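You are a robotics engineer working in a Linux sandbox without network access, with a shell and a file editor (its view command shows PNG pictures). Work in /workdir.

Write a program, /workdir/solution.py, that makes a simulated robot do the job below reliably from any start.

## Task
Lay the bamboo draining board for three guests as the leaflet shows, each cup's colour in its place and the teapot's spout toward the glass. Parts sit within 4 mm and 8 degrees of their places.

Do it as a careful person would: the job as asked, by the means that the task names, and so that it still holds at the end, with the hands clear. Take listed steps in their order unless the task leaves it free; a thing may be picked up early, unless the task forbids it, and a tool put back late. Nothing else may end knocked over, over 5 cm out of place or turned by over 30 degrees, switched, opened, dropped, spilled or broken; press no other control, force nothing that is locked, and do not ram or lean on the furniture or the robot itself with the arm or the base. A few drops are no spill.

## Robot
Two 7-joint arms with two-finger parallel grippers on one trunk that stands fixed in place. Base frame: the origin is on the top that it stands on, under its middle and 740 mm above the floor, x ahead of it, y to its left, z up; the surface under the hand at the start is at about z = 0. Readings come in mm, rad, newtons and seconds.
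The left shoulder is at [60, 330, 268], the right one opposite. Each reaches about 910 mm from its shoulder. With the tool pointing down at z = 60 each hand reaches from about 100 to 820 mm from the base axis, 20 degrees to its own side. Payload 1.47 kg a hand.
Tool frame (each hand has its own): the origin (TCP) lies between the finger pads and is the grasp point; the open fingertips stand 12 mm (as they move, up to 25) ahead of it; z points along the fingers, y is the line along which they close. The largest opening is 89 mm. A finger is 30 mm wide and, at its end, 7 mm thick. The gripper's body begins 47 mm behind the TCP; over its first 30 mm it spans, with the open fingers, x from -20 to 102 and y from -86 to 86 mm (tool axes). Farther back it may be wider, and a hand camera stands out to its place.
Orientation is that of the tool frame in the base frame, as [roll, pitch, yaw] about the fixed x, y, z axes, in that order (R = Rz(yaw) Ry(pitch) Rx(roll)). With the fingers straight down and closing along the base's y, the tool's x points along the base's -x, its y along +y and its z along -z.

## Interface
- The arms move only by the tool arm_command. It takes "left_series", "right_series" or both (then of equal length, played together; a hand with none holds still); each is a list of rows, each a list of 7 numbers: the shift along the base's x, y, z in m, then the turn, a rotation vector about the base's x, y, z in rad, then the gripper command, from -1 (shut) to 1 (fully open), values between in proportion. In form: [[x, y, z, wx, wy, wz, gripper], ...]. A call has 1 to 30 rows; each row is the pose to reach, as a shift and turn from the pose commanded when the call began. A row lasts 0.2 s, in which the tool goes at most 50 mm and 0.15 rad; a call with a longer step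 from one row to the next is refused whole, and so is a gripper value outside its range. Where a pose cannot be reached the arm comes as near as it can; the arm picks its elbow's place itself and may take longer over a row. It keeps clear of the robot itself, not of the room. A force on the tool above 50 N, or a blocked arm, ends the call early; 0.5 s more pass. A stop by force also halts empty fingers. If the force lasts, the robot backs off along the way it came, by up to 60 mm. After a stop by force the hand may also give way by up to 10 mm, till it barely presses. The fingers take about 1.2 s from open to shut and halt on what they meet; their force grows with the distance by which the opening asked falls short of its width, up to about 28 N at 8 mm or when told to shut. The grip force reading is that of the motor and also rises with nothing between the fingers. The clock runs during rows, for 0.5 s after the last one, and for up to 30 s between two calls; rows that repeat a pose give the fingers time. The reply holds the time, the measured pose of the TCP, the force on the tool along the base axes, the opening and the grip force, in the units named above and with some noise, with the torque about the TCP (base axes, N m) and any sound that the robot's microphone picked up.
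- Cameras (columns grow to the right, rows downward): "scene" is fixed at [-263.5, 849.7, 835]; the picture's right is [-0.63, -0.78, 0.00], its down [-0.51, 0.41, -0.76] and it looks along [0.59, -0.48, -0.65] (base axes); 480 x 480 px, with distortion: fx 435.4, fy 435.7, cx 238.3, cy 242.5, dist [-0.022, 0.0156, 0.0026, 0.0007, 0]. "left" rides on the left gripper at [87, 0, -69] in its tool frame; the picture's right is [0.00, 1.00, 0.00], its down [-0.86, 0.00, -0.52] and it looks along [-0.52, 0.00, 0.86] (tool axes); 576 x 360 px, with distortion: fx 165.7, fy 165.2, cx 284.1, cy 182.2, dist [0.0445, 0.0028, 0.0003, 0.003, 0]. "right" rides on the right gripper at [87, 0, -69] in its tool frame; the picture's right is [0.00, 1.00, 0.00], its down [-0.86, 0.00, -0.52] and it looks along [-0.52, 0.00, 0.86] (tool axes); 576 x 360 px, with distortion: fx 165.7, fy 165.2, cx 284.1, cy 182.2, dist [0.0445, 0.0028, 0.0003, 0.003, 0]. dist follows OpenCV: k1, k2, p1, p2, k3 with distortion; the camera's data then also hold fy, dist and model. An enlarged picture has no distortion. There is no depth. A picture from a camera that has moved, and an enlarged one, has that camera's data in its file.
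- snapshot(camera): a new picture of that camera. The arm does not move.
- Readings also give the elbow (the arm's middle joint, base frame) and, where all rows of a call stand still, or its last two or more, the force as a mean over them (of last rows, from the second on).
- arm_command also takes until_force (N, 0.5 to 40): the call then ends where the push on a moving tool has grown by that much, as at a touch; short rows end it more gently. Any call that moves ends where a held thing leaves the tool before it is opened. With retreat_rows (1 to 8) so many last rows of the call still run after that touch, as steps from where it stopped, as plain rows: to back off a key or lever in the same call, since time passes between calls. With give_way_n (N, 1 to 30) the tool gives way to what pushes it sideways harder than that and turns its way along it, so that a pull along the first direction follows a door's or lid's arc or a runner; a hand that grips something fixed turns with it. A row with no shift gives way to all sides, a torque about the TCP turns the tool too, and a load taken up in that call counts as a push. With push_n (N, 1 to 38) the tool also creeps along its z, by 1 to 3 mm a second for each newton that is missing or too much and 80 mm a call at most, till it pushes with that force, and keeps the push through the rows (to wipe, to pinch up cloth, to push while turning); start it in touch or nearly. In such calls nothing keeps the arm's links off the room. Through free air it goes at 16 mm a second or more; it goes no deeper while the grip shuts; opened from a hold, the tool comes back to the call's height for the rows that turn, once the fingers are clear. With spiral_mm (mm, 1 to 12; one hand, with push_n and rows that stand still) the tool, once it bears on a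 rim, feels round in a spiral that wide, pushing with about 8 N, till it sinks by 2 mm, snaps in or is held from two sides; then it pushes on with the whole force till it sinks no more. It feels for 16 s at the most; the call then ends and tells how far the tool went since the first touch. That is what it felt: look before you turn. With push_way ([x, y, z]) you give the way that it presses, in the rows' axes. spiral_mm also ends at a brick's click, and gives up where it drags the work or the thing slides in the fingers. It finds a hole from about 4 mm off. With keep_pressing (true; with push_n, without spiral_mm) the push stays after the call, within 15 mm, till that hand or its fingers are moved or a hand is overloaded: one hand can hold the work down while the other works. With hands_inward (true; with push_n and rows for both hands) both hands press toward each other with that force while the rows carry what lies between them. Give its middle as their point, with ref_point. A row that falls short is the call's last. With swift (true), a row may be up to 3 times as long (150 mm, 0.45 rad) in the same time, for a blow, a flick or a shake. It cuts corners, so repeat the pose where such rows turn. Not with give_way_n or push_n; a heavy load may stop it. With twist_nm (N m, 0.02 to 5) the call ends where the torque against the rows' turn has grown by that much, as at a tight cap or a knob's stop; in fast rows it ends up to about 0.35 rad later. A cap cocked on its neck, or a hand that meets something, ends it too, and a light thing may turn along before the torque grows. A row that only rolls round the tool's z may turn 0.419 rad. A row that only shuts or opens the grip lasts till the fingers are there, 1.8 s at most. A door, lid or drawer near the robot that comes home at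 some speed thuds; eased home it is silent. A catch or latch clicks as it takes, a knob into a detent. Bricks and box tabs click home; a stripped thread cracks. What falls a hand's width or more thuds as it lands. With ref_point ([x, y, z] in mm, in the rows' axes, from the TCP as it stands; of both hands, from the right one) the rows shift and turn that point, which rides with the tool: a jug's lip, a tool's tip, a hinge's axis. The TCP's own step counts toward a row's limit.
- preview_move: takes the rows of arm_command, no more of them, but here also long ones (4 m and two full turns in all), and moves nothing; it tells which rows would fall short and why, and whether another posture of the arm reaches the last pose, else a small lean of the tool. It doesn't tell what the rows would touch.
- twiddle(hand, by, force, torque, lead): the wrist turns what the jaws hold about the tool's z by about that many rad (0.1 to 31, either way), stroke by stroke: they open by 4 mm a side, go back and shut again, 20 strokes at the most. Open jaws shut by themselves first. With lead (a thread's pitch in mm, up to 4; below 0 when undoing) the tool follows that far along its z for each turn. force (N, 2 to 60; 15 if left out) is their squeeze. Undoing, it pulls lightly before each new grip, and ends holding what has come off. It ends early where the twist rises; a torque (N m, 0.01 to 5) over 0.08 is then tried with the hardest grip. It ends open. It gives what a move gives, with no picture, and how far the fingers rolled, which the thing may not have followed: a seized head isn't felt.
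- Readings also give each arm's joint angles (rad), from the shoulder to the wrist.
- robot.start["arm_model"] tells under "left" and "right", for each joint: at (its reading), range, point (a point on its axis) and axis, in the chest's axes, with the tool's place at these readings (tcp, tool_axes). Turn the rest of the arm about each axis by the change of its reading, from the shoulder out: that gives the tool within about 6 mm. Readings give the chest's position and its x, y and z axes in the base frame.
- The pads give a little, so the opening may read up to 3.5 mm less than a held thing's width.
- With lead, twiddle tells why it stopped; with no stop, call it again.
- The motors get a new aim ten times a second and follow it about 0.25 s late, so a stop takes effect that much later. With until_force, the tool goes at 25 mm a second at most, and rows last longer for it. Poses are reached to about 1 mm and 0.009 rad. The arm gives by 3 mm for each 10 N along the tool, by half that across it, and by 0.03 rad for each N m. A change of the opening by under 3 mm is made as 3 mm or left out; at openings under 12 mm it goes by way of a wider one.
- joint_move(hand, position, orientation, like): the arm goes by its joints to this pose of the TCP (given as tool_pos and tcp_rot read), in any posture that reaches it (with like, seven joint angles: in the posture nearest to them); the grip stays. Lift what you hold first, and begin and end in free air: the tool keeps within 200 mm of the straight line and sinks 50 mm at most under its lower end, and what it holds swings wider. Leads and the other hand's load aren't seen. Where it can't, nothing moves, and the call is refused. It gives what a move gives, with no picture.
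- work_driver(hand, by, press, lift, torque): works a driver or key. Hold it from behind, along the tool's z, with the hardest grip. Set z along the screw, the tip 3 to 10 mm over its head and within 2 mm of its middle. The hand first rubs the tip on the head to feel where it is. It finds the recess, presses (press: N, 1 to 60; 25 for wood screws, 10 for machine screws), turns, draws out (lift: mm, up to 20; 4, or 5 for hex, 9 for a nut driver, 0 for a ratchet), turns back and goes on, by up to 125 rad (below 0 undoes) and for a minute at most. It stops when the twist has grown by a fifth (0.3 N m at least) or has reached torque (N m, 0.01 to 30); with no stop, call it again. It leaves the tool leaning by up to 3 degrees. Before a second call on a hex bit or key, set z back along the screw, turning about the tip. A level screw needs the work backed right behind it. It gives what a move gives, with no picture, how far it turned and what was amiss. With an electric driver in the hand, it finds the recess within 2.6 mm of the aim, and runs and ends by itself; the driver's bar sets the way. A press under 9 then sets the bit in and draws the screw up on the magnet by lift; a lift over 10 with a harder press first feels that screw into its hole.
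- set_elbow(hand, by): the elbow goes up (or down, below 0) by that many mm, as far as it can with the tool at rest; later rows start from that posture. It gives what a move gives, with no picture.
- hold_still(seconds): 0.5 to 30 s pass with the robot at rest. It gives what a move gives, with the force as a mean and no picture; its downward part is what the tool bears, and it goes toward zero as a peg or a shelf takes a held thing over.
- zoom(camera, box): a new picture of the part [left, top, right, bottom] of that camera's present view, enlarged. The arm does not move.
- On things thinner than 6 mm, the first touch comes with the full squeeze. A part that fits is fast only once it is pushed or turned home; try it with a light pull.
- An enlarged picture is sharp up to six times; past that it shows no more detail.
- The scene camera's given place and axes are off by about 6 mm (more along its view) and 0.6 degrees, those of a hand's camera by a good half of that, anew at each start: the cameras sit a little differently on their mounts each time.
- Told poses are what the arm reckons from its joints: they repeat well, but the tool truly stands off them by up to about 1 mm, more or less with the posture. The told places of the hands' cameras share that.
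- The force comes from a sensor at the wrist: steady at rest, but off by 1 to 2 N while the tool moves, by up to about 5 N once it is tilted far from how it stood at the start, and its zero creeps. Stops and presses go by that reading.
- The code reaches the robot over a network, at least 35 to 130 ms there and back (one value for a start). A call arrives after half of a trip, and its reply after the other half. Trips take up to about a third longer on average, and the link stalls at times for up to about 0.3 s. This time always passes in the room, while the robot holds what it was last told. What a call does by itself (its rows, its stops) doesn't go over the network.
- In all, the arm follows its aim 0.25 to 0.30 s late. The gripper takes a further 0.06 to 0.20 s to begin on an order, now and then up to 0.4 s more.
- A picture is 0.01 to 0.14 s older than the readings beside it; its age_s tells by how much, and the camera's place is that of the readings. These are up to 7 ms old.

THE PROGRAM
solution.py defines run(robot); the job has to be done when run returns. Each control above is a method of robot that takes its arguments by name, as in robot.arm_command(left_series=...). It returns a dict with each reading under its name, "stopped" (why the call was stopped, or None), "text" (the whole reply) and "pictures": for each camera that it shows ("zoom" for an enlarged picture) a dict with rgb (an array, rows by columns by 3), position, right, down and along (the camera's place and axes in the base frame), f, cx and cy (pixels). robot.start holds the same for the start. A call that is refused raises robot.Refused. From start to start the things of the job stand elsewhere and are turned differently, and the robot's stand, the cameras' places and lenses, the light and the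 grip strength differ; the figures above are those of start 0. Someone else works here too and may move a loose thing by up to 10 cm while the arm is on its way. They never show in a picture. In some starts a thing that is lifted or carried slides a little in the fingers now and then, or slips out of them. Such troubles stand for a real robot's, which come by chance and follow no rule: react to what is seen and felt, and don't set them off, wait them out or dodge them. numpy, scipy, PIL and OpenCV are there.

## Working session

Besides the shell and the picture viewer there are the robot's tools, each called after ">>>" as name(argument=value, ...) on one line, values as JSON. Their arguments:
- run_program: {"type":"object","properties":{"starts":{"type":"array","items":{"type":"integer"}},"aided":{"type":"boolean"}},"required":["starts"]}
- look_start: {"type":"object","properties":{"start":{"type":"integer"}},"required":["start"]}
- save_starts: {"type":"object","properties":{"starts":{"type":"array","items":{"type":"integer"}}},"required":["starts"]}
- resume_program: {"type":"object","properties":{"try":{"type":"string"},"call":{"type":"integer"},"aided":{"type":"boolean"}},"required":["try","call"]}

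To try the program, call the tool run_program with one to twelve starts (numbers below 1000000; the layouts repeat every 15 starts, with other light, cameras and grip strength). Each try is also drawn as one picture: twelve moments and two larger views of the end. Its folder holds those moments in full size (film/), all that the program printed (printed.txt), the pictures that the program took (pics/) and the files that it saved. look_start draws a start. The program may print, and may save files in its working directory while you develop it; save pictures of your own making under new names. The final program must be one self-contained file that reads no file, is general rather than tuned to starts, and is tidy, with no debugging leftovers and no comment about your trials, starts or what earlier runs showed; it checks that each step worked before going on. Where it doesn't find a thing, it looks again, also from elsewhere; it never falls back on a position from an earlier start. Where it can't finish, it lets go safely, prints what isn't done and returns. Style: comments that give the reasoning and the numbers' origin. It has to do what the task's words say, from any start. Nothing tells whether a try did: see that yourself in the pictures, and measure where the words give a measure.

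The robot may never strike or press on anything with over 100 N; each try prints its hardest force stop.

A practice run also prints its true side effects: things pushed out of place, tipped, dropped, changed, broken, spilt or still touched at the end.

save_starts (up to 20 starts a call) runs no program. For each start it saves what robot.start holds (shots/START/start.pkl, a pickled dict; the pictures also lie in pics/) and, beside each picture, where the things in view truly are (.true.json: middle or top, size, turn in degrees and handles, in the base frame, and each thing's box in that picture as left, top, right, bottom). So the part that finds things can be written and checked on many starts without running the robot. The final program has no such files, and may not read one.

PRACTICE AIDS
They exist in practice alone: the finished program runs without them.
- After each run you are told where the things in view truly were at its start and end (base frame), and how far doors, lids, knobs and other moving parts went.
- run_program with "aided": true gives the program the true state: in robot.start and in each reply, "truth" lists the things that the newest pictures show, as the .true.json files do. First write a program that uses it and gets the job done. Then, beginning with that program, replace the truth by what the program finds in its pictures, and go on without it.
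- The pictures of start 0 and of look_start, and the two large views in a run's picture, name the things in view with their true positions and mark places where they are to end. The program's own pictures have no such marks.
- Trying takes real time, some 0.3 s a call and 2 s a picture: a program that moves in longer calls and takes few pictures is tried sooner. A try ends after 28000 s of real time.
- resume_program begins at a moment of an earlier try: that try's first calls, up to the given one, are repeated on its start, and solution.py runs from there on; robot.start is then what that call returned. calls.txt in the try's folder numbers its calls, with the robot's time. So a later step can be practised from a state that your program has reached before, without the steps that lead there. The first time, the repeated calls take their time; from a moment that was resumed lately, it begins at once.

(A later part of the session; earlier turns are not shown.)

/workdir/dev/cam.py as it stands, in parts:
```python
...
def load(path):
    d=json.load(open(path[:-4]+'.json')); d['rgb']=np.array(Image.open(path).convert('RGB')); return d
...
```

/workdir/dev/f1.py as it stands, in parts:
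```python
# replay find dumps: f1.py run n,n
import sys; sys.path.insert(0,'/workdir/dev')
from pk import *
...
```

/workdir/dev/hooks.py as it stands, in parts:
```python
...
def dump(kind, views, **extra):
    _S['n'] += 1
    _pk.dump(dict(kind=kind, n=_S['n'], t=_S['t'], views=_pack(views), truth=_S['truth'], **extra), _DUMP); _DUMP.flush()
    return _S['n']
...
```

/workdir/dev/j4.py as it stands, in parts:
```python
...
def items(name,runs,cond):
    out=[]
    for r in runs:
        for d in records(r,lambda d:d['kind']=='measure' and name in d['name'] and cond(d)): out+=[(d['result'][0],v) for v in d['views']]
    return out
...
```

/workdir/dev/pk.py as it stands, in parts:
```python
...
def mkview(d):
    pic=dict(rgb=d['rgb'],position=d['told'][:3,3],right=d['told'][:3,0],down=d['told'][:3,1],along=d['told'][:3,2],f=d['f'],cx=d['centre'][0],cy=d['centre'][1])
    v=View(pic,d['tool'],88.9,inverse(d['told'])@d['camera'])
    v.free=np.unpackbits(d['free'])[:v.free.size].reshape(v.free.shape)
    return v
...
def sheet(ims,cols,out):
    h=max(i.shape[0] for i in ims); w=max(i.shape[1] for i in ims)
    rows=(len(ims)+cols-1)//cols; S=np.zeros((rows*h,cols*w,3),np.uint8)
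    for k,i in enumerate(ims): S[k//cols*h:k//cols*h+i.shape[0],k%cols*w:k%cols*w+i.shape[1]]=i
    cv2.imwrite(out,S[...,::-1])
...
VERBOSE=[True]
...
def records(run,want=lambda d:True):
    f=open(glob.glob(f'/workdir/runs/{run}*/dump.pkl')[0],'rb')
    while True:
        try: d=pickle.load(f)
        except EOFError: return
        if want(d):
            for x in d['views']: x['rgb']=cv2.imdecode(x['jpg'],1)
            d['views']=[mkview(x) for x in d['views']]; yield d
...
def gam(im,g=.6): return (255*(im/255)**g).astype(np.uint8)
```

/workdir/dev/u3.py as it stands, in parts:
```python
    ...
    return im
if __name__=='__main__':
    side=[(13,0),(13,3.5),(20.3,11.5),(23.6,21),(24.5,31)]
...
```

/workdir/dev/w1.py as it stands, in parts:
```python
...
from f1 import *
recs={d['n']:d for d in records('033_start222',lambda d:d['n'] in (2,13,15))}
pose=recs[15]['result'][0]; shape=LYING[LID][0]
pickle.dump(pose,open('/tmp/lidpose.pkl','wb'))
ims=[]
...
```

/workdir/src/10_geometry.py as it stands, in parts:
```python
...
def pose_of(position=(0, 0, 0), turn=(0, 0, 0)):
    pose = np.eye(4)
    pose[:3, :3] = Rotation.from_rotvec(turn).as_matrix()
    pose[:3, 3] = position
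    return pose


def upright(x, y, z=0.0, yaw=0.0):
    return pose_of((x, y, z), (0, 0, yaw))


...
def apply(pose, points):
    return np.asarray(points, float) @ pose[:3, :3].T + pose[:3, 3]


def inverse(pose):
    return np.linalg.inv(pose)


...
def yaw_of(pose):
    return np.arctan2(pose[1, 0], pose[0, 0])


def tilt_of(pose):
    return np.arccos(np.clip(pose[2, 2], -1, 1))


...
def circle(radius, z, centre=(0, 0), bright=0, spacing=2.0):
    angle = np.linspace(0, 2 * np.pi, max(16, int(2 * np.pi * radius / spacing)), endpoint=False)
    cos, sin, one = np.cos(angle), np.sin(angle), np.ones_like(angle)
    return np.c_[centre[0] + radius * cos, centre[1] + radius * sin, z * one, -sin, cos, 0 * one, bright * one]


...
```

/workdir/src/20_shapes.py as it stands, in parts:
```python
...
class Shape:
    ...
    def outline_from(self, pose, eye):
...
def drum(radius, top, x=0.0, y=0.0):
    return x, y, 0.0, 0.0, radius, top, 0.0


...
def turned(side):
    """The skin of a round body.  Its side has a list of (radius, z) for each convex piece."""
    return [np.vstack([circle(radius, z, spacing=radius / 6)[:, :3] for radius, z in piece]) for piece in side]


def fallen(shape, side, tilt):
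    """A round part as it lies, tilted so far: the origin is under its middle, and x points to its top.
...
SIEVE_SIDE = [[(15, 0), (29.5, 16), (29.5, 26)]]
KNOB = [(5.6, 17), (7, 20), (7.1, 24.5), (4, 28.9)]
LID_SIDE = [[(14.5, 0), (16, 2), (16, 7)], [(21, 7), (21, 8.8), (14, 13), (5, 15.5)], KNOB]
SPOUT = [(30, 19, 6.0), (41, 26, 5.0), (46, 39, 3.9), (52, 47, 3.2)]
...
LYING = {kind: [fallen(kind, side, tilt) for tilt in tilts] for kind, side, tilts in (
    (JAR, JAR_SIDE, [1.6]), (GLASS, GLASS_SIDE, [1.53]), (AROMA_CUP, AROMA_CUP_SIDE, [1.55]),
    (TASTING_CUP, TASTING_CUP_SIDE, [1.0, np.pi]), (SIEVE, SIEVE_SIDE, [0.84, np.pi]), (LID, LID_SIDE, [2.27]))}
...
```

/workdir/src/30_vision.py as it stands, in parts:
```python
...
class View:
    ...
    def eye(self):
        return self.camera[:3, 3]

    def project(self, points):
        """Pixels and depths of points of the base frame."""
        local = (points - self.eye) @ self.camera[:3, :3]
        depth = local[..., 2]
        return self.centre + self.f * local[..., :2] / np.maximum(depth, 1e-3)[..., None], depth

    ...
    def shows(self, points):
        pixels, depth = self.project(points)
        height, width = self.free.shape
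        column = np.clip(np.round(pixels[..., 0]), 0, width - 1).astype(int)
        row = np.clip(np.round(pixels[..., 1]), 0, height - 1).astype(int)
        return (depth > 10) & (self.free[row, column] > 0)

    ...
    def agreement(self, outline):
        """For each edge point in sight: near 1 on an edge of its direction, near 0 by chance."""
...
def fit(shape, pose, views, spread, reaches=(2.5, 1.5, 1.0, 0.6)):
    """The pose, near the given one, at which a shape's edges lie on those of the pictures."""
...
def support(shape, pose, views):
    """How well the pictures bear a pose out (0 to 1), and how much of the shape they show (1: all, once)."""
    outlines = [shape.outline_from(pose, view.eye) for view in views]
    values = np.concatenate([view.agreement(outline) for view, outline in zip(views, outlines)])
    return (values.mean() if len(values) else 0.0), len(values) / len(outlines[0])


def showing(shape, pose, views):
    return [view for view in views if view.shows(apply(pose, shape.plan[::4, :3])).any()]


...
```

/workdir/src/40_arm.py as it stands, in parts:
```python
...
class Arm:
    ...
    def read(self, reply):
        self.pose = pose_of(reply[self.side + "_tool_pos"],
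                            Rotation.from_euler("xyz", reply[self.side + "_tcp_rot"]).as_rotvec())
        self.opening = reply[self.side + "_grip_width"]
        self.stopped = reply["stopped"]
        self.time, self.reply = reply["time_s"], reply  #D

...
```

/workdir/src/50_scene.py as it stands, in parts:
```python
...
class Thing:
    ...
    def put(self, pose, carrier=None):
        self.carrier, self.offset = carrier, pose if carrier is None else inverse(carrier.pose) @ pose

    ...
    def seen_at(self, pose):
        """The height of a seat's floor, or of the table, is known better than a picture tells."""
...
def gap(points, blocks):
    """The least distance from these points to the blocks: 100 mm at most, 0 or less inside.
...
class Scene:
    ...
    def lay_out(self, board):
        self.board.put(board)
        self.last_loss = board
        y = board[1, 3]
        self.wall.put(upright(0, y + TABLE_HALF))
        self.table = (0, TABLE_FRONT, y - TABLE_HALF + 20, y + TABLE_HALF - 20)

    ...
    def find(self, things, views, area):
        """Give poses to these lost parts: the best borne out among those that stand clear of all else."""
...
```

View /tmp/m.png

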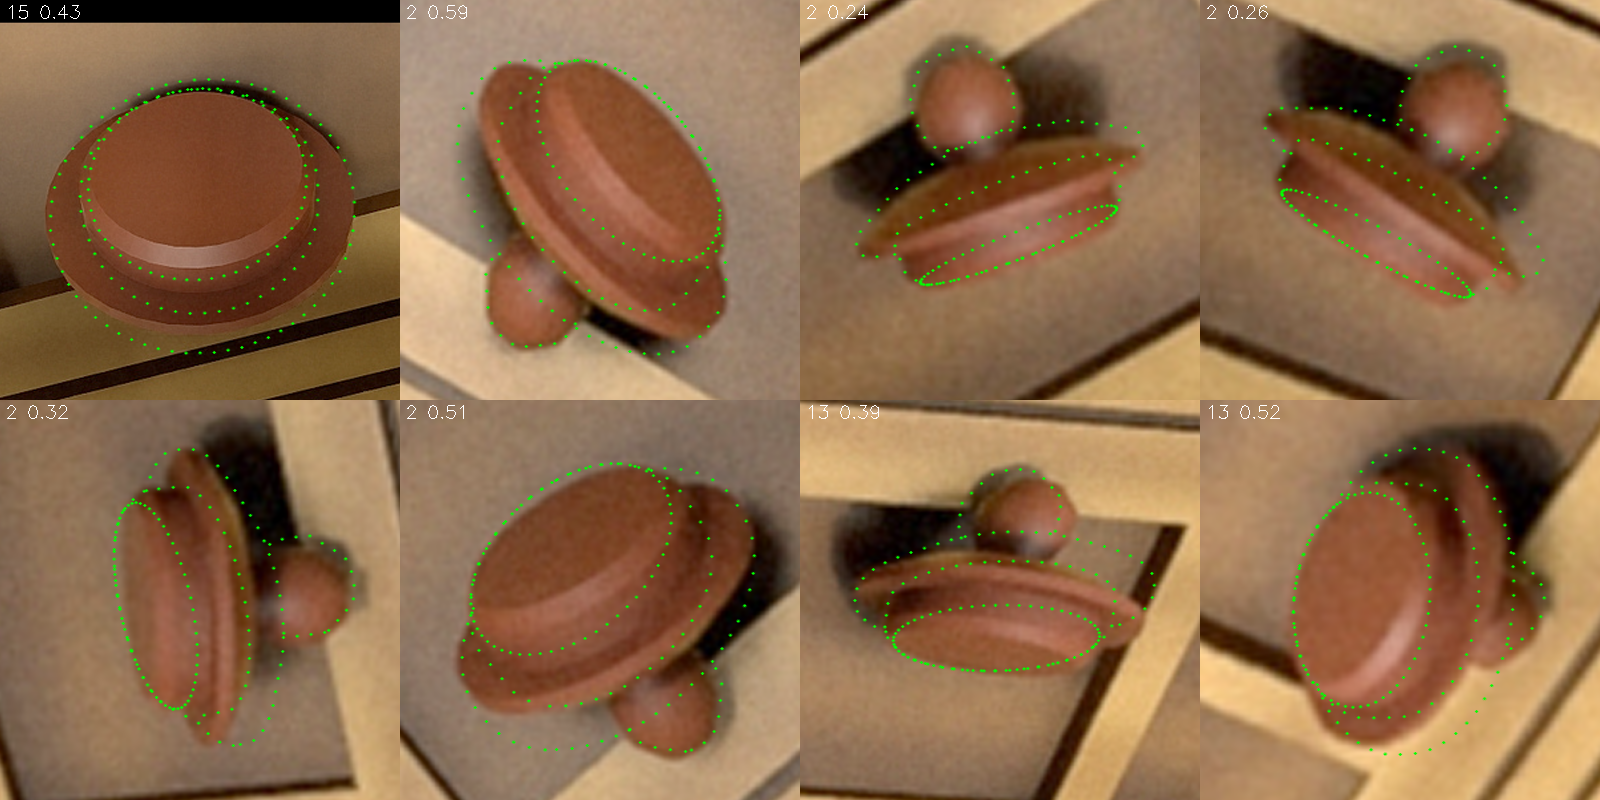

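```bash
cd /workdir; cat > dev/w2.py <<'EOF'
# fit the lid's profile on the lying views
import sys; sys.path.insert(0,'/workdir/dev')
from f1 import *
from scipy.optimize import minimize
recs={d['n']:d for d in records('033_start222',lambda d:d['n'] in (2,12,13,15))}
p0=pickle.load(open('/tmp/lidpose.pkl','rb'))
def make(q):
    r0,r1,z1,zf,zt,rm,zm,zd,rk,zk=q
    knob=[(rk*np.cos(a),zk+rk*np.sin(a)) for a in np.radians([-60,-30,0,30,57])]
    side=[[(r0,0),(r1,z1),(r1,zf)],[(21,zf),(21,zt),(rm,zm),(4,zd)],knob]
    return Shape(circle(r0,0,spacing=.8),[drum(21,29)],skin=turned(side))
q=np.array([14.5,16,2,7,8.8,14,12,14,7.1,22.5]); shape=make(q)
pose=upright(333,259,45,yaw_of(p0))@pose_of(turn=(0,np.radians(115),0))@pose_of((0,0,-14.5))
V=[v for n in (2,13,15) for v in showing(shape,pose,recs[n]['views'])]
V=[v for v in V if v.shows(shape.outline_from(pose,v.eye)[:,:3]).mean()>0.7]
shape.period=1
pose=fit(shape,pose,V,np.array([3,3,3,.1,.1,.1]),(4,3,2,1.5,1,.6)); print(np.degrees(tilt_of(pose)),apply(pose,(0,0,14.5)),support(shape,pose,V))
for it in range(3):
    for k in range(len(q)):
        best=max(((support(make(q+d*np.eye(len(q))[k]),pose,V)[0],d) for d in (-1.5,-.8,-.3,0,.3,.8,1.5)))
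        q[k]+=best[1]
    shape=make(q); shape.period=1; pose=fit(shape,pose,V,np.array([3,3,3,.1,.1,.1]),(1.5,1,.6)); print(q.round(1),np.degrees(tilt_of(pose)),apply(pose,(0,0,14.5)),support(shape,pose,V))
pickle.dump(pose,open('/tmp/lidpose2.pkl','wb'))
ims=[]
for v in V:
        o=shape.outline_from(pose,v.eye); px,_=v.project(o[:,:3]); c=px.mean(0); r=np.abs(px-c).max()*1.3
        M=np.array([[400/2/r,0,200-c[0]*200/r],[0,200/r,200-c[1]*200/r]])
        im=cv2.warpAffine(gam(v.rgb,.8),M,(400,400),flags=cv2.INTER_CUBIC)
        for u in px[::2]@M[:,:2].T+M[:,2]: cv2.circle(im,tuple(np.round(u*16).astype(int)),14,(0,255,0),-1,cv2.LINE_AA,4)
        cv2.putText(im,'%.2f'%(v.agreement(o).mean()),(5,18),0,.6,(255,255,255),1); ims.append(im)
sheet(ims[-8:],4,'/tmp/m.png')
EOF
python3 dev/w2.py
```

```text
112.39719517074644 [333.91523273 259.00628155  45.75226134] (np.float64(0.5050264656409129), 8.609427609427609)
[14.2 15.7  1.7  7.   8.  15.5 12.  14.8  5.6 23.3] 113.54394442375305 [333.66448149 258.99180371  45.85748306] (np.float64(0.5406354486753969), 8.544520547945206)
[13.9 15.7  1.7  7.   6.5 15.5 12.  14.8  5.6 23.6] 114.50488612313565 [333.58378797 259.15651391  45.94040425] (np.float64(0.5526239390918832), 8.803921568627452)
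[13.9 15.4  1.7  8.5  6.8 15.5 12.  15.1  5.6 23.9] 114.68503967337777 [333.52043592 259.08723608  45.93850191] (np.float64(0.5600180172182297), 8.714285714285714)
```

View /tmp/m.png

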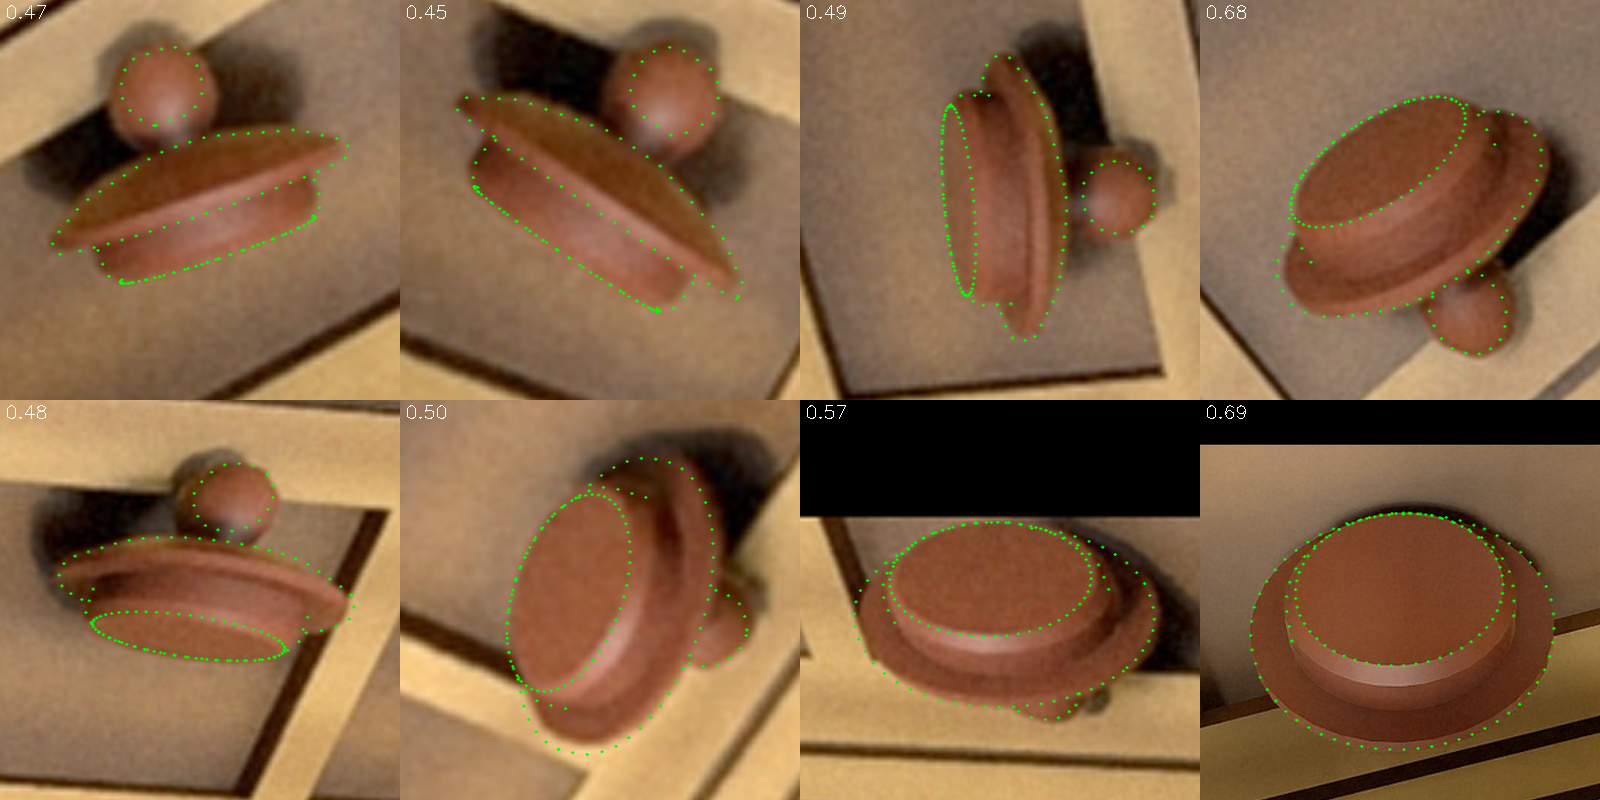

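```bash
cd /workdir; python3 - <<'EOF'
import re
s=open('src/20_shapes.py').read()
s=re.sub(r'^KNOB = .*\nLID_SIDE = .*$','''KNOB = [(5.6, 17), (7, 20), (7.1, 24.5), (4, 28.9)]
LID_SIDE = [[(14, 0), (15.6, 1.7), (15.6, 8)], [(21, 7), (21, 8.5), (15.5, 12), (4, 15)], KNOB]''',s,flags=re.M)
open('src/20_shapes.py','w').write(s)
EOF
cat > dev/w3.py <<'EOF'
# list every dumped find in which the truth has a lost part fallen over
import sys; sys.path.insert(0,'/workdir/dev')
from pk import *
import os
out=[]
for r in sorted(glob.glob('/workdir/runs/0*/dump.pkl')):
    run=r.split('/')[-2]
    if run<'019': continue
    f=open(r,'rb')
    while True:
        try: d=pickle.load(f)
        except Exception: break
        if d['kind']!='find' or not d['truth'] or len(d['names'])>3: continue
        for name in d['names']:
            if 'coaster' in name: continue
            for t in d['truth']:
                x0,x1,y0,y1=d['area']
                if name in t['name'] and (t.get('tilt') or 0)>20 and x0<t['centre'][0]<x1 and y0<t['centre'][1]<y1:
                    out.append((run,d['n'],name,t['centre'],t['tilt'],len(d['views']))); print(out[-1])
pickle.dump(out,open('/workdir/dev/fallen.pkl','wb'))
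EOF
python3 dev/w3.py
```

```text
('019_start104', 15, 'leaf jar', [449.0, -232.0, 24.0], 90, 36)
('019_start104', 18, 'green aroma cup', [330.0, -261.0, 16.0], 89, 4)
('019_start104', 28, 'green aroma cup', [376.0, -338.0, 16.0], 89, 36)
('019_start115', 13, 'leaf jar', [388.0, -421.0, 24.0], 90, 36)
('019_start115', 24, 'green aroma cup', [394.0, 374.0, 16.0], 89, 36)
('019_start115', 27, 'leaf jar', [388.0, -421.0, 24.0], 90, 36)
('019_start115', 28, 'leaf jar', [388.0, -421.0, 24.0], 90, 36)
('019_start115', 29, 'leaf jar', [388.0, -421.0, 24.0], 90, 36)
('019_start98', 12, 'leaf jar', [334.0, 437.0, 24.0], 90, 36)
('019_start98', 23, 'green aroma cup', [481.0, 403.0, 16.0], 89, 36)
('019_start98', 28, 'leaf jar', [334.0, 437.0, 24.0], 90, 4)
('019_start98', 29, 'leaf jar', [334.0, 437.0, 24.0], 90, 36)
('019_start98', 35, 'leaf jar', [334.0, 437.0, 24.0], 90, 4)
('019_start98', 36, 'leaf jar', [334.0, 437.0, 24.0], 90, 36)
('019_start98', 42, 'leaf jar', [334.0, 437.0, 24.0], 90, 4)
('019_start98', 43, 'leaf jar', [334.0, 437.0, 24.0], 90, 36)
('019_start98', 49, 'leaf jar', [334.0, 437.0, 24.0], 90, 4)
('019_start98', 50, 'leaf jar', [334.0, 437.0, 24.0], 90, 36)
('019_start98', 57, 'leaf jar', [334.0, 437.0, 24.0], 90, 36)
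('019_start98', 62, 'leaf jar', [334.0, 437.0, 24.0], 90, 4)
('019_start98', 63, 'leaf jar', [334.0, 437.0, 24.0], 90, 36)
('019_start98', 68, 'leaf jar', [334.0, 437.0, 24.0], 90, 4)
('019_start98', 69, 'leaf jar', [334.0, 437.0, 24.0], 90, 36)
('019_start98', 75, 'leaf jar', [334.0, 437.0, 24.0], 90, 4)
('019_start98', 76, 'leaf jar', [334.0, 437.0, 24.0], 90, 36)
('019_start98', 82, 'leaf jar', [334.0, 437.0, 24.0], 90, 4)
('019_start98', 83, 'leaf jar', [334.0, 437.0, 24.0], 90, 36)
('019_start98', 90, 'leaf jar', [334.0, 437.0, 24.0], 90, 36)
('019_start98', 96, 'leaf jar', [334.0, 437.0, 24.0], 90, 4)
('019_start98', 97, 'leaf jar', [334.0, 437.0, 24.0], 90, 36)
('019_start98', 103, 'leaf jar', [334.0, 437.0, 24.0], 90, 4)
('019_start98', 104, 'leaf jar', [334.0, 437.0, 24.0], 90, 36)
('019_start98', 109, 'leaf jar', [334.0, 437.0, 24.0], 90, 4)
('019_start98', 110, 'leaf jar', [334.0, 437.0, 24.0], 90, 36)
('019_start98', 116, 'leaf jar', [334.0, 437.0, 24.0], 90, 4)
('019_start98', 117, 'leaf jar', [334.0, 437.0, 24.0], 90, 36)
('019_start98', 124, 'leaf jar', [334.0, 437.0, 24.0], 90, 36)
('019_start98', 125, 'leaf jar', [334.0, 437.0, 24.0], 90, 36)
('019_start98', 126, 'leaf jar', [334.0, 437.0, 24.0], 90, 36)
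('019_start98', 131, 'leaf jar', [334.0, 437.0, 24.0], 90, 4)
('019_start98', 132, 'leaf jar', [334.0, 437.0, 24.0], 90, 36)
('019_start98', 137, 'leaf jar', [334.0, 437.0, 24.0], 90, 4)
('019_start98', 138, 'leaf jar', [334.0, 437.0, 24.0], 90, 36)
('019_start98', 144, 'leaf jar', [334.0, 437.0, 24.0], 90, 4)
('019_start98', 145, 'leaf jar', [334.0, 437.0, 24.0], 90, 36)
('019_start99', 11, 'leaf jar', [394.0, -232.0, 24.0], 91, 36)
('019_start99', 22, 'green aroma cup', [429.0, -97.0, 16.0], 89, 36)
('024_start165', 78, 'lid', [428.0, 220.0, 12.0], 130, 36)
('024_start165', 88, 'lid', [428.0, 220.0, 12.0], 130, 4)
('024_start165', 89, 'lid', [428.0, 220.0, 12.0], 130, 36)
('024_start165', 93, 'lid', [428.0, 220.0, 12.0], 130, 4)
('024_start165', 94, 'lid', [428.0, 220.0, 12.0], 130, 36)
('024_start165', 98, 'lid', [428.0, 220.0, 12.0], 130, 4)
('024_start165', 99, 'lid', [428.0, 220.0, 12.0], 130, 36)
('024_start165', 107, 'lid', [428.0, 220.0, 12.0], 130, 36)
('024_start165', 108, 'lid', [428.0, 220.0, 12.0], 130, 36)
('024_start165', 109, 'lid', [428.0, 220.0, 12.0], 130, 36)
('024_start165', 110, 'lid', [428.0, 220.0, 12.0], 130, 36)
('024_start165', 111, 'lid', [428.0, 220.0, 12.0], 130, 36)
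('024_start165', 115, 'lid', [428.0, 220.0, 12.0], 130, 4)
('024_start165', 116, 'lid', [428.0, 220.0, 12.0], 130, 36)
('024_start165', 126, 'lid', [428.0, 220.0, 12.0], 130, 36)
('024_start165', 127, 'lid', [428.0, 220.0, 12.0], 130, 36)
('024_start165', 128, 'lid', [428.0, 220.0, 12.0], 130, 36)
('024_start165', 129, 'lid', [428.0, 220.0, 12.0], 130, 36)
('024_start165', 130, 'lid', [428.0, 220.0, 12.0], 130, 36)
('024_start165', 134, 'lid', [428.0, 220.0, 12.0], 130, 4)
('024_start165', 135, 'lid', [428.0, 220.0, 12.0], 130, 36)
('024_start165', 139, 'lid', [428.0, 220.0, 12.0], 130, 4)
('024_start165', 140, 'lid', [428.0, 220.0, 12.0], 130, 36)
('024_start165', 150, 'lid', [428.0, 220.0, 12.0], 130, 36)
('024_start165', 151, 'lid', [428.0, 220.0, 12.0], 130, 36)
('024_start165', 152, 'lid', [428.0, 220.0, 12.0], 130, 36)
('024_start165', 153, 'lid', [428.0, 220.0, 12.0], 130, 36)
('024_start165', 154, 'lid', [428.0, 220.0, 12.0], 130, 36)
('024_start166', 74, 'sieve', [500.0, -66.0, 13.0], 180, 36)
('024_start172', 71, 'sieve', [417.0, 24.0, 13.0], 180, 36)
('024_start172', 117, 'sieve', [417.0, 23.0, 13.0], 180, 36)
('024_start172', 162, 'sieve', [449.0, 179.0, 20.0], 49, 36)
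('027_start199', 374, 'white tasting cup', [340.0, -307.0, 16.0], 180, 36)
('027_start199', 389, 'white tasting cup', [340.0, -307.0, 16.0], 180, 36)
('027_start199', 390, 'white tasting cup', [340.0, -307.0, 16.0], 180, 36)
('027_start199', 391, 'white tasting cup', [340.0, -307.0, 16.0], 180, 36)
('027_start199', 397, 'white tasting cup', [340.0, -307.0, 16.0], 180, 4)
('027_start199', 398, 'white tasting cup', [340.0, -307.0, 16.0], 180, 36)
('027_start199', 399, 'white tasting cup', [340.0, -307.0, 16.0], 180, 36)
('027_start199', 400, 'white tasting cup', [340.0, -307.0, 16.0], 180, 36)
('027_start199', 401, 'white tasting cup', [340.0, -307.0, 16.0], 180, 36)
('027_start199', 424, 'white tasting cup', [340.0, -307.0, 16.0], 180, 36)
('027_start199', 425, 'white tasting cup', [340.0, -307.0, 16.0], 180, 36)
('027_start199', 431, 'white tasting cup', [340.0, -307.0, 16.0], 180, 4)
('027_start199', 432, 'white tasting cup', [340.0, -307.0, 16.0], 180, 36)
('027_start203', 52, 'teapot', [279.0, 138.0, 64.0], 64, 36)
('027_start203', 57, 'teapot', [279.0, 138.0, 64.0], 64, 36)
('027_start203', 58, 'teapot', [279.0, 138.0, 64.0], 64, 36)
('027_start203', 59, 'teapot', [279.0, 138.0, 64.0], 64, 36)
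('027_start203', 60, 'teapot', [279.0, 138.0, 64.0], 64, 36)
('027_start203', 61, 'teapot', [279.0, 138.0, 64.0], 64, 36)
('027_start203', 62, 'teapot', [279.0, 138.0, 64.0], 64, 36)
('027_start203', 65, 'teapot', [279.0, 138.0, 64.0], 64, 36)
('027_start203', 66, 'teapot', [279.0, 138.0, 64.0], 64, 36)
('027_start203', 67, 'teapot', [279.0, 138.0, 64.0], 64, 36)
('027_start203', 68, 'teapot', [279.0, 138.0, 64.0], 64, 36)
('027_start203', 69, 'teapot', [279.0, 138.0, 64.0], 64, 36)
('027_start203', 70, 'teapot', [279.0, 138.0, 64.0], 64, 36)
('027_start203', 73, 'teapot', [279.0, 138.0, 64.0], 64, 36)
('027_start203', 74, 'teapot', [279.0, 138.0, 64.0], 64, 36)
('027_start203', 75, 'teapot', [279.0, 138.0, 64.0], 64, 36)
('027_start203', 76, 'teapot', [279.0, 138.0, 64.0], 64, 36)
('027_start203', 77, 'teapot', [279.0, 138.0, 64.0], 64, 36)
('027_start203', 78, 'teapot', [279.0, 138.0, 64.0], 64, 36)
('028_start204', 8, 'blue tasting cup', [376.0, -370.0, 18.0], 57, 1)
('028_start204', 15, 'green tasting cup', [396.0, 546.0, 18.0], 57, 36)
('028_start204', 35, 'blue tasting cup', [376.0, -370.0, 18.0], 57, 4)
('028_start204', 36, 'blue tasting cup', [376.0, -370.0, 18.0], 57, 36)
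('028_start204', 48, 'lid', [351.0, 720.0, 13.0], 130, 36)
('028_start208', 10, 'green tasting cup', [490.0, -488.0, 18.0], 57, 4)
('028_start208', 34, 'lid', [460.0, 389.0, 13.0], 130, 36)
('029_start208', 6, 'white tasting cup', [233.0, -164.0, 18.0], 57, 36)
('029_start208', 7, 'white tasting cup', [233.0, -164.0, 18.0], 57, 36)
('029_start208', 8, 'white tasting cup', [233.0, -164.0, 18.0], 57, 36)
('029_start208', 9, 'white tasting cup', [233.0, -164.0, 18.0], 57, 36)
('029_start208', 10, 'white tasting cup', [233.0, -164.0, 18.0], 57, 36)
('029_start208', 19, 'lid', [482.0, 435.0, 13.0], 130, 36)
('029_start208', 23, 'lid', [490.0, 442.0, 12.0], 130, 36)
('029_start208', 39, 'lid', [491.0, 442.0, 12.0], 130, 36)
('029_start208', 40, 'lid', [491.0, 442.0, 12.0], 130, 36)
('029_start208', 46, 'lid', [491.0, 443.0, 12.0], 130, 36)
('029_start208', 47, 'lid', [491.0, 443.0, 12.0], 130, 36)
('029_start208', 52, 'lid', [478.0, 468.0, 12.0], 130, 36)
('029_start208', 53, 'lid', [478.0, 468.0, 12.0], 130, 36)
('029_start210', 8, 'blue tasting cup', [148.0, -245.0, 18.0], 57, 36)
('029_start210', 10, 'blue tasting cup', [149.0, -245.0, 18.0], 57, 36)
('029_start210', 12, 'blue tasting cup', [157.0, -239.0, 18.0], 60, 36)
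('029_start210', 23, 'sieve', [183.0, 688.0, 20.0], 48, 36)
('030_start204', 10, 'white tasting cup', [422.0, -92.0, 18.0], 57, 36)
('030_start204', 19, 'white tasting cup', [389.0, 611.0, 16.0], 180, 36)
('030_start210', 12, 'green tasting cup', [285.0, -49.0, 18.0], 57, 36)
('030_start210', 21, 'green tasting cup', [296.0, -96.0, 16.0], 180, 36)
('030_start217', 8, 'blue tasting cup', [237.0, -28.0, 18.0], 57, 36)
('030_start217', 17, 'blue tasting cup', [239.0, -74.0, 16.0], 180, 36)
('030_start217', 31, 'sieve', [462.0, 515.0, 20.0], 48, 36)
('030_start217', 40, 'sieve', [332.0, 666.0, 13.0], 180, 36)
('033_start222', 2, 'lid', [333.0, 259.0, 45.0], 115, 36)
('033_start222', 3, 'lid', [333.0, 259.0, 45.0], 115, 36)
('033_start222', 4, 'lid', [333.0, 259.0, 45.0], 115, 36)
('033_start222', 5, 'lid', [333.0, 259.0, 45.0], 115, 36)
('033_start222', 6, 'lid', [333.0, 259.0, 45.0], 115, 36)
('033_start222', 8, 'lid', [333.0, 259.0, 45.0], 115, 36)
('033_start222', 10, 'lid', [333.0, 259.0, 45.0], 115, 36)
('033_start222', 11, 'lid', [333.0, 259.0, 45.0], 115, 36)
('033_start222', 12, 'lid', [333.0, 259.0, 45.0], 115, 36)
('033_start222', 13, 'lid', [333.0, 259.0, 45.0], 115, 36)
```

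```bash
cd /workdir; mkdir -p bench; cat > dev/w4.py <<'EOF'
# extract benchmark cases: w4.py run:n,n ...
import sys; sys.path.insert(0,'/workdir/dev')
import pickle,glob
for a in sys.argv[1:]:
    run,ns=a.split(':'); ns=[int(n) for n in ns.split(',')]
    f=open(glob.glob(f'/workdir/runs/{run}*/dump.pkl')[0],'rb')
    while True:
        try: d=pickle.load(f)
        except Exception: break
        if d['n'] in ns: pickle.dump(d,open(f"/workdir/bench/{run}_{d['n']}.pkl",'wb'))
        if d['n']>=max(ns): break
EOF
python3 dev/w4.py 019_start104:15,28 019_start115:13,24 019_start98:12,23 019_start99:11,22 024_start165:78 024_start166:74 024_start172:71,162 027_start199:374 027_start203:52 028_start204:15,36,48 028_start208:34 029_start208:6,19,52 029_start210:8,23 030_start204:10,19 030_start210:12,21 030_start217:8,17,31,40 033_start222:2,3,13
cat > dev/w5.py <<'EOF'
# benchmark of find on fallen parts: w5.py [pattern ...]
import sys,os; os.environ['OMP_NUM_THREADS']=os.environ['OPENBLAS_NUM_THREADS']='1'; sys.path.insert(0,'/workdir/dev')
import pk; from pk import *
import time
cv2.setNumThreads(1)
def load(p):
    d=pickle.load(open(p,'rb'))
    for x in d['views']: x['rgb']=cv2.imdecode(x['jpg'],1)
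    d['views']=[mkview(x) for x in d['views']]; return d
def scene_of(d):
    sc=Scene(); sc.lay_out(d['known']['board']); sc.begun=True
    if 'leaflet' in d['known']: sc.leaflet.put(d['known']['leaflet'])
    for p in sc.parts:
        if p.name in d['known'] and p.name not in d['names']: p.put(d['known'][p.name]); p.seen_at(p.pose)
    return sc
def middle(shape,pose): return apply(pose,np.vstack(shape.skin)).mean(0) if len(shape.skin) and shape.righted else apply(pose,(0,0,shape.height/2))
def one(p):
    d=load(p); sc=scene_of(d); VERBOSE[0]=False; calls=[]
    things=[q for q in sc.parts if q.name in d['names']]
    bf=pk.best_fit; 
    def spy(shape,g,views,fr,*a):
        r=bf(shape,g,views,fr,*a)
        if sys._getframe(1).f_code.co_name in('find','candidates') and r[0] is not None: calls.append((shape,*r))
        return r
    pk.best_fit=spy; t0=time.time(); sc.find(things,d['views'],d['area']); dt=time.time()-t0; pk.best_fit=bf
    out=[]
    for q in things:
        T=[t for t in d['truth'] if q.name in t['name']]
        if not T: continue
        t=T[0]; mine=[c for c in calls if c[0] is q.kind or c[0] in LYING.get(q.kind,[])]
        near=[c for c in mine if np.linalg.norm(middle(c[0],c[1])[:2]-t['centre'][:2])<12]
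        blocks=sc.blocks(q)
        far=[c for c in mine if np.linalg.norm(middle(c[0],c[1])[:2]-t['centre'][:2])>30 and c[3]>2 and gap(middle(c[0],c[1])[None],blocks)>0]
        nm=lambda s:'up' if s is q.kind else LYING[q.kind].index(s)
        f=lambda L:' '.join(f'{nm(s)}:{max(c[2] for c in L if c[0] is s):.2f}' for s in [q.kind,*LYING.get(q.kind,[])] if any(c[0] is s for c in L))
        res='NONE' if q.pose is None else f"{nm(q.shape)} err {(middle(q.shape,q.pose)-t['centre']).round().astype(int).tolist()} tilt {np.degrees(tilt_of(q.pose)):.0f}"
        out.append(f"{os.path.basename(p)[:-4]:17s} {dt:3.0f}s {q.name[-11:]:11s} t{t['tilt']:3d} z{t['centre'][2]:3.0f} | {res:28s} | true {f(near):24s} | false {f(far)}")
    return '\n'.join(out)
if __name__=='__main__':
    from multiprocessing import Pool
    files=sorted({f for a in sys.argv[1:] or [''] for f in glob.glob(f'/workdir/bench/*{a}*.pkl')})
    with Pool(2) as P:
        for r in P.imap(one,files): print(r,flush=True)
EOF
time python3 dev/w5.py
```

```text
019_start104_15    24s leaf jar    t 90 z 24 | 0 err [1, 0, 2] tilt 0       | true 0:0.69                   | false up:0.20 0:0.38
019_start104_28    14s n aroma cup t 89 z 16 | 0 err [-2, -7, 0] tilt 0     | true up:0.12 0:0.83           | false up:0.13
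019_start115_13    16s leaf jar    t 90 z 24 | 0 err [-1, -1, 2] tilt 0     | true 0:0.70                   | false up:0.41 0:0.35
019_start115_24    15s n aroma cup t 89 z 16 | 0 err [5, 2, 0] tilt 9       | true 0:0.81                   | false up:0.30 0:0.56
019_start98_12     18s leaf jar    t 90 z 24 | 0 err [-1, 1, 2] tilt 0      | true 0:0.67                   | false up:0.14 0:0.35
019_start98_23     13s n aroma cup t 89 z 16 | 0 err [6, 4, 0] tilt 0       | true 0:0.74                   | false up:0.29 0:0.38
019_start99_11     20s leaf jar    t 91 z 24 | 0 err [0, 0, 2] tilt 0       | true 0:0.66                   | false up:0.16 0:0.41
019_start99_22     22s n aroma cup t 89 z 16 | 0 err [6, 4, 0] tilt 0       | true 0:0.80                   | false up:0.22 0:0.35
024_start165_78    54s lid         t130 z 12 | up err [-88, 54, 91] tilt 6  | true up:0.24                  | false up:0.51 0:0.49
024_start166_74    44s sieve       t180 z 13 | 1 err [0, -1, -1] tilt 0     | true up:0.50 0:0.53 1:0.92    | false up:0.28 0:0.39 1:0.20
024_start172_162   41s sieve       t 49 z 20 | NONE                         | true up:0.27 0:0.73 1:0.18    | false up:0.27 0:0.41 1:0.18
024_start172_71    42s sieve       t180 z 13 | 1 err [-1, 2, -1] tilt 0     | true up:0.52 0:0.56 1:0.97    | false up:0.29 0:0.44 1:0.21
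027_start199_374   33s tasting cup t180 z 16 | 1 err [-1, 0, -1] tilt 0     | true up:0.45 0:0.64 1:0.68    | false up:0.24 0:0.51 1:0.20
027_start203_52    16s teapot      t 64 z 64 | NONE                         | true up:0.23                  | false up:0.32
028_start204_15    26s tasting cup t 57 z 18 | 0 err [-2, -1, 0] tilt 0     | true up:0.46 0:0.82 1:0.32    | false up:0.33 0:0.36 1:0.43
028_start204_36    21s tasting cup t 57 z 18 | 0 err [0, 1, 0] tilt 0       | true up:0.46 0:0.83 1:0.31    | false up:0.20 0:0.38 1:0.06
028_start204_48    29s lid         t130 z 13 | 0 err [0, -2, 0] tilt 0      | true up:0.26 0:0.78           | false up:0.12 0:0.27
028_start208_34    35s lid         t130 z 13 | 0 err [-1, 1, 0] tilt 0      | true up:0.35 0:0.71           | false up:0.54 0:0.40
029_start208_19    32s lid         t130 z 13 | 0 err [1, 2, 0] tilt 0       | true up:0.20 0:0.69           | false up:0.55 0:0.35
029_start208_52    29s lid         t130 z 12 | 0 err [1, 1, 1] tilt 0       | true up:0.36 0:0.72           | false up:0.56 0:0.44
029_start208_6     32s tasting cup t 57 z 18 | NONE                         | true up:0.32 0:0.80 1:0.40    | false up:0.39 0:0.38 1:0.29
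029_start210_23    33s sieve       t 48 z 20 | 0 err [2, 1, 1] tilt 0       | true up:0.40 0:0.74 1:0.25    | false up:0.38 0:0.46 1:0.26
029_start210_8     14s tasting cup t 57 z 18 | 0 err [1, -1, 0] tilt 0      | true up:0.46 0:0.86 1:0.56    | false up:0.34 0:0.60 1:0.44
030_start204_10    31s tasting cup t 57 z 18 | 0 err [-1, 1, 0] tilt 0      | true up:0.43 0:0.85 1:0.22    | false up:0.40 0:0.33 1:0.24
030_start204_19    26s tasting cup t180 z 16 | 1 err [-1, -1, -1] tilt 0    | true up:0.47 0:0.52 1:0.92    | false up:0.40 0:0.53 1:0.26
030_start210_12    34s tasting cup t 57 z 18 | 0 err [1, 1, 0] tilt 0       | true up:0.47 0:0.83 1:0.30    | false up:0.43 0:0.33 1:0.29
030_start210_21    31s tasting cup t180 z 16 | 1 err [1, 1, -1] tilt 0      | true up:0.40 0:0.45 1:0.91    | false up:0.30 0:0.46 1:0.33
030_start217_17    26s tasting cup t180 z 16 | 1 err [-1, -1, -1] tilt 0    | true up:0.33 0:0.46 1:0.86    | false up:0.35 0:0.41 1:0.32
030_start217_31    32s sieve       t 48 z 20 | 0 err [-1, -1, 1] tilt 0     | true up:0.37 0:0.78 1:0.40    | false up:0.52 0:0.44 1:0.31
030_start217_40    28s sieve       t180 z 13 | 1 err [-1, -1, -1] tilt 0    | true up:0.52 0:0.51 1:0.98    | false up:0.37 0:0.27 1:0.29
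030_start217_8     30s tasting cup t 57 z 18 | 0 err [-1, -1, 0] tilt 0     | true up:0.42 0:0.83 1:0.27    | false up:0.34 0:0.41 1:0.32
033_start222_13    28s lid         t115 z 45 | NONE                         | true 0:0.55                   | false up:0.43 0:0.45
033_start222_2     44s lid         t115 z 45 | NONE                         | true up:0.13 0:0.37           | false up:0.31 0:0.29
033_start222_3     32s lid         t115 z 45 | NONE                         | true 0:0.33                   | false up:0.48 0:0.37
real	8m17.788s
user	15m13.167s
sys	0m5.164s
```

```bash
cd /workdir; cat > dev/w6.py <<'EOF'
# crops round the true place of the lost part: w6.py case ...
import sys; sys.path.insert(0,'/workdir/dev')
from w5 import *
ims=[]
for a in sys.argv[1:]:
    d=load(f'/workdir/bench/{a}.pkl'); t=[t for t in d['truth'] if d['names'][0] in t['name']][0]; c=np.array(t['centre'])
    print(a,t['centre'],apply(inverse(d['known']['board']),c).round(), {k:np.round(v[:3,3]).tolist() for k,v in d['known'].items() if np.hypot(*(v[:2,3]-c[:2]))<90})
    vs=[v for v in d['views'] if v.shows(c+np.array([[0,0,0],[15,0,0],[-15,0,0],[0,15,0],[0,-15,0]])).all()]
    row=[]
    for v in vs[:5]:
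        px,z=v.project(c[None]); r=60*v.f/z[0]
        M=np.array([[140/r,0,140-px[0,0]*140/r],[0,140/r,140-px[0,1]*140/r]])
        row.append(cv2.warpAffine(gam(v.rgb,.8),M,(280,280),flags=cv2.INTER_CUBIC))
    ims+=row+[np.zeros((280,280,3),np.uint8)]*(5-len(row))
sheet(ims,5,'/tmp/m.png')
EOF
python3 dev/w6.py 024_start165_78 024_start172_162 029_start208_6 027_start203_52
```

```text
024_start165_78 [428.0, 220.0, 12.0] [ 66. 128.  12.] {'green aroma cup': [478.0, 147.0, -0.0]}
024_start172_162 [449.0, 179.0, 20.0] [ 99. 132.  20.] {'glass': [366.0, 160.0, 29.0]}
029_start208_6 [233.0, -164.0, 18.0] [251. -91.  18.] {'blue aroma cup': [236.0, -199.0, -0.0]}
027_start203_52 [279.0, 138.0, 64.0] [-77. -42.  64.] {'board': [321.0, 61.0, -0.0]}
```

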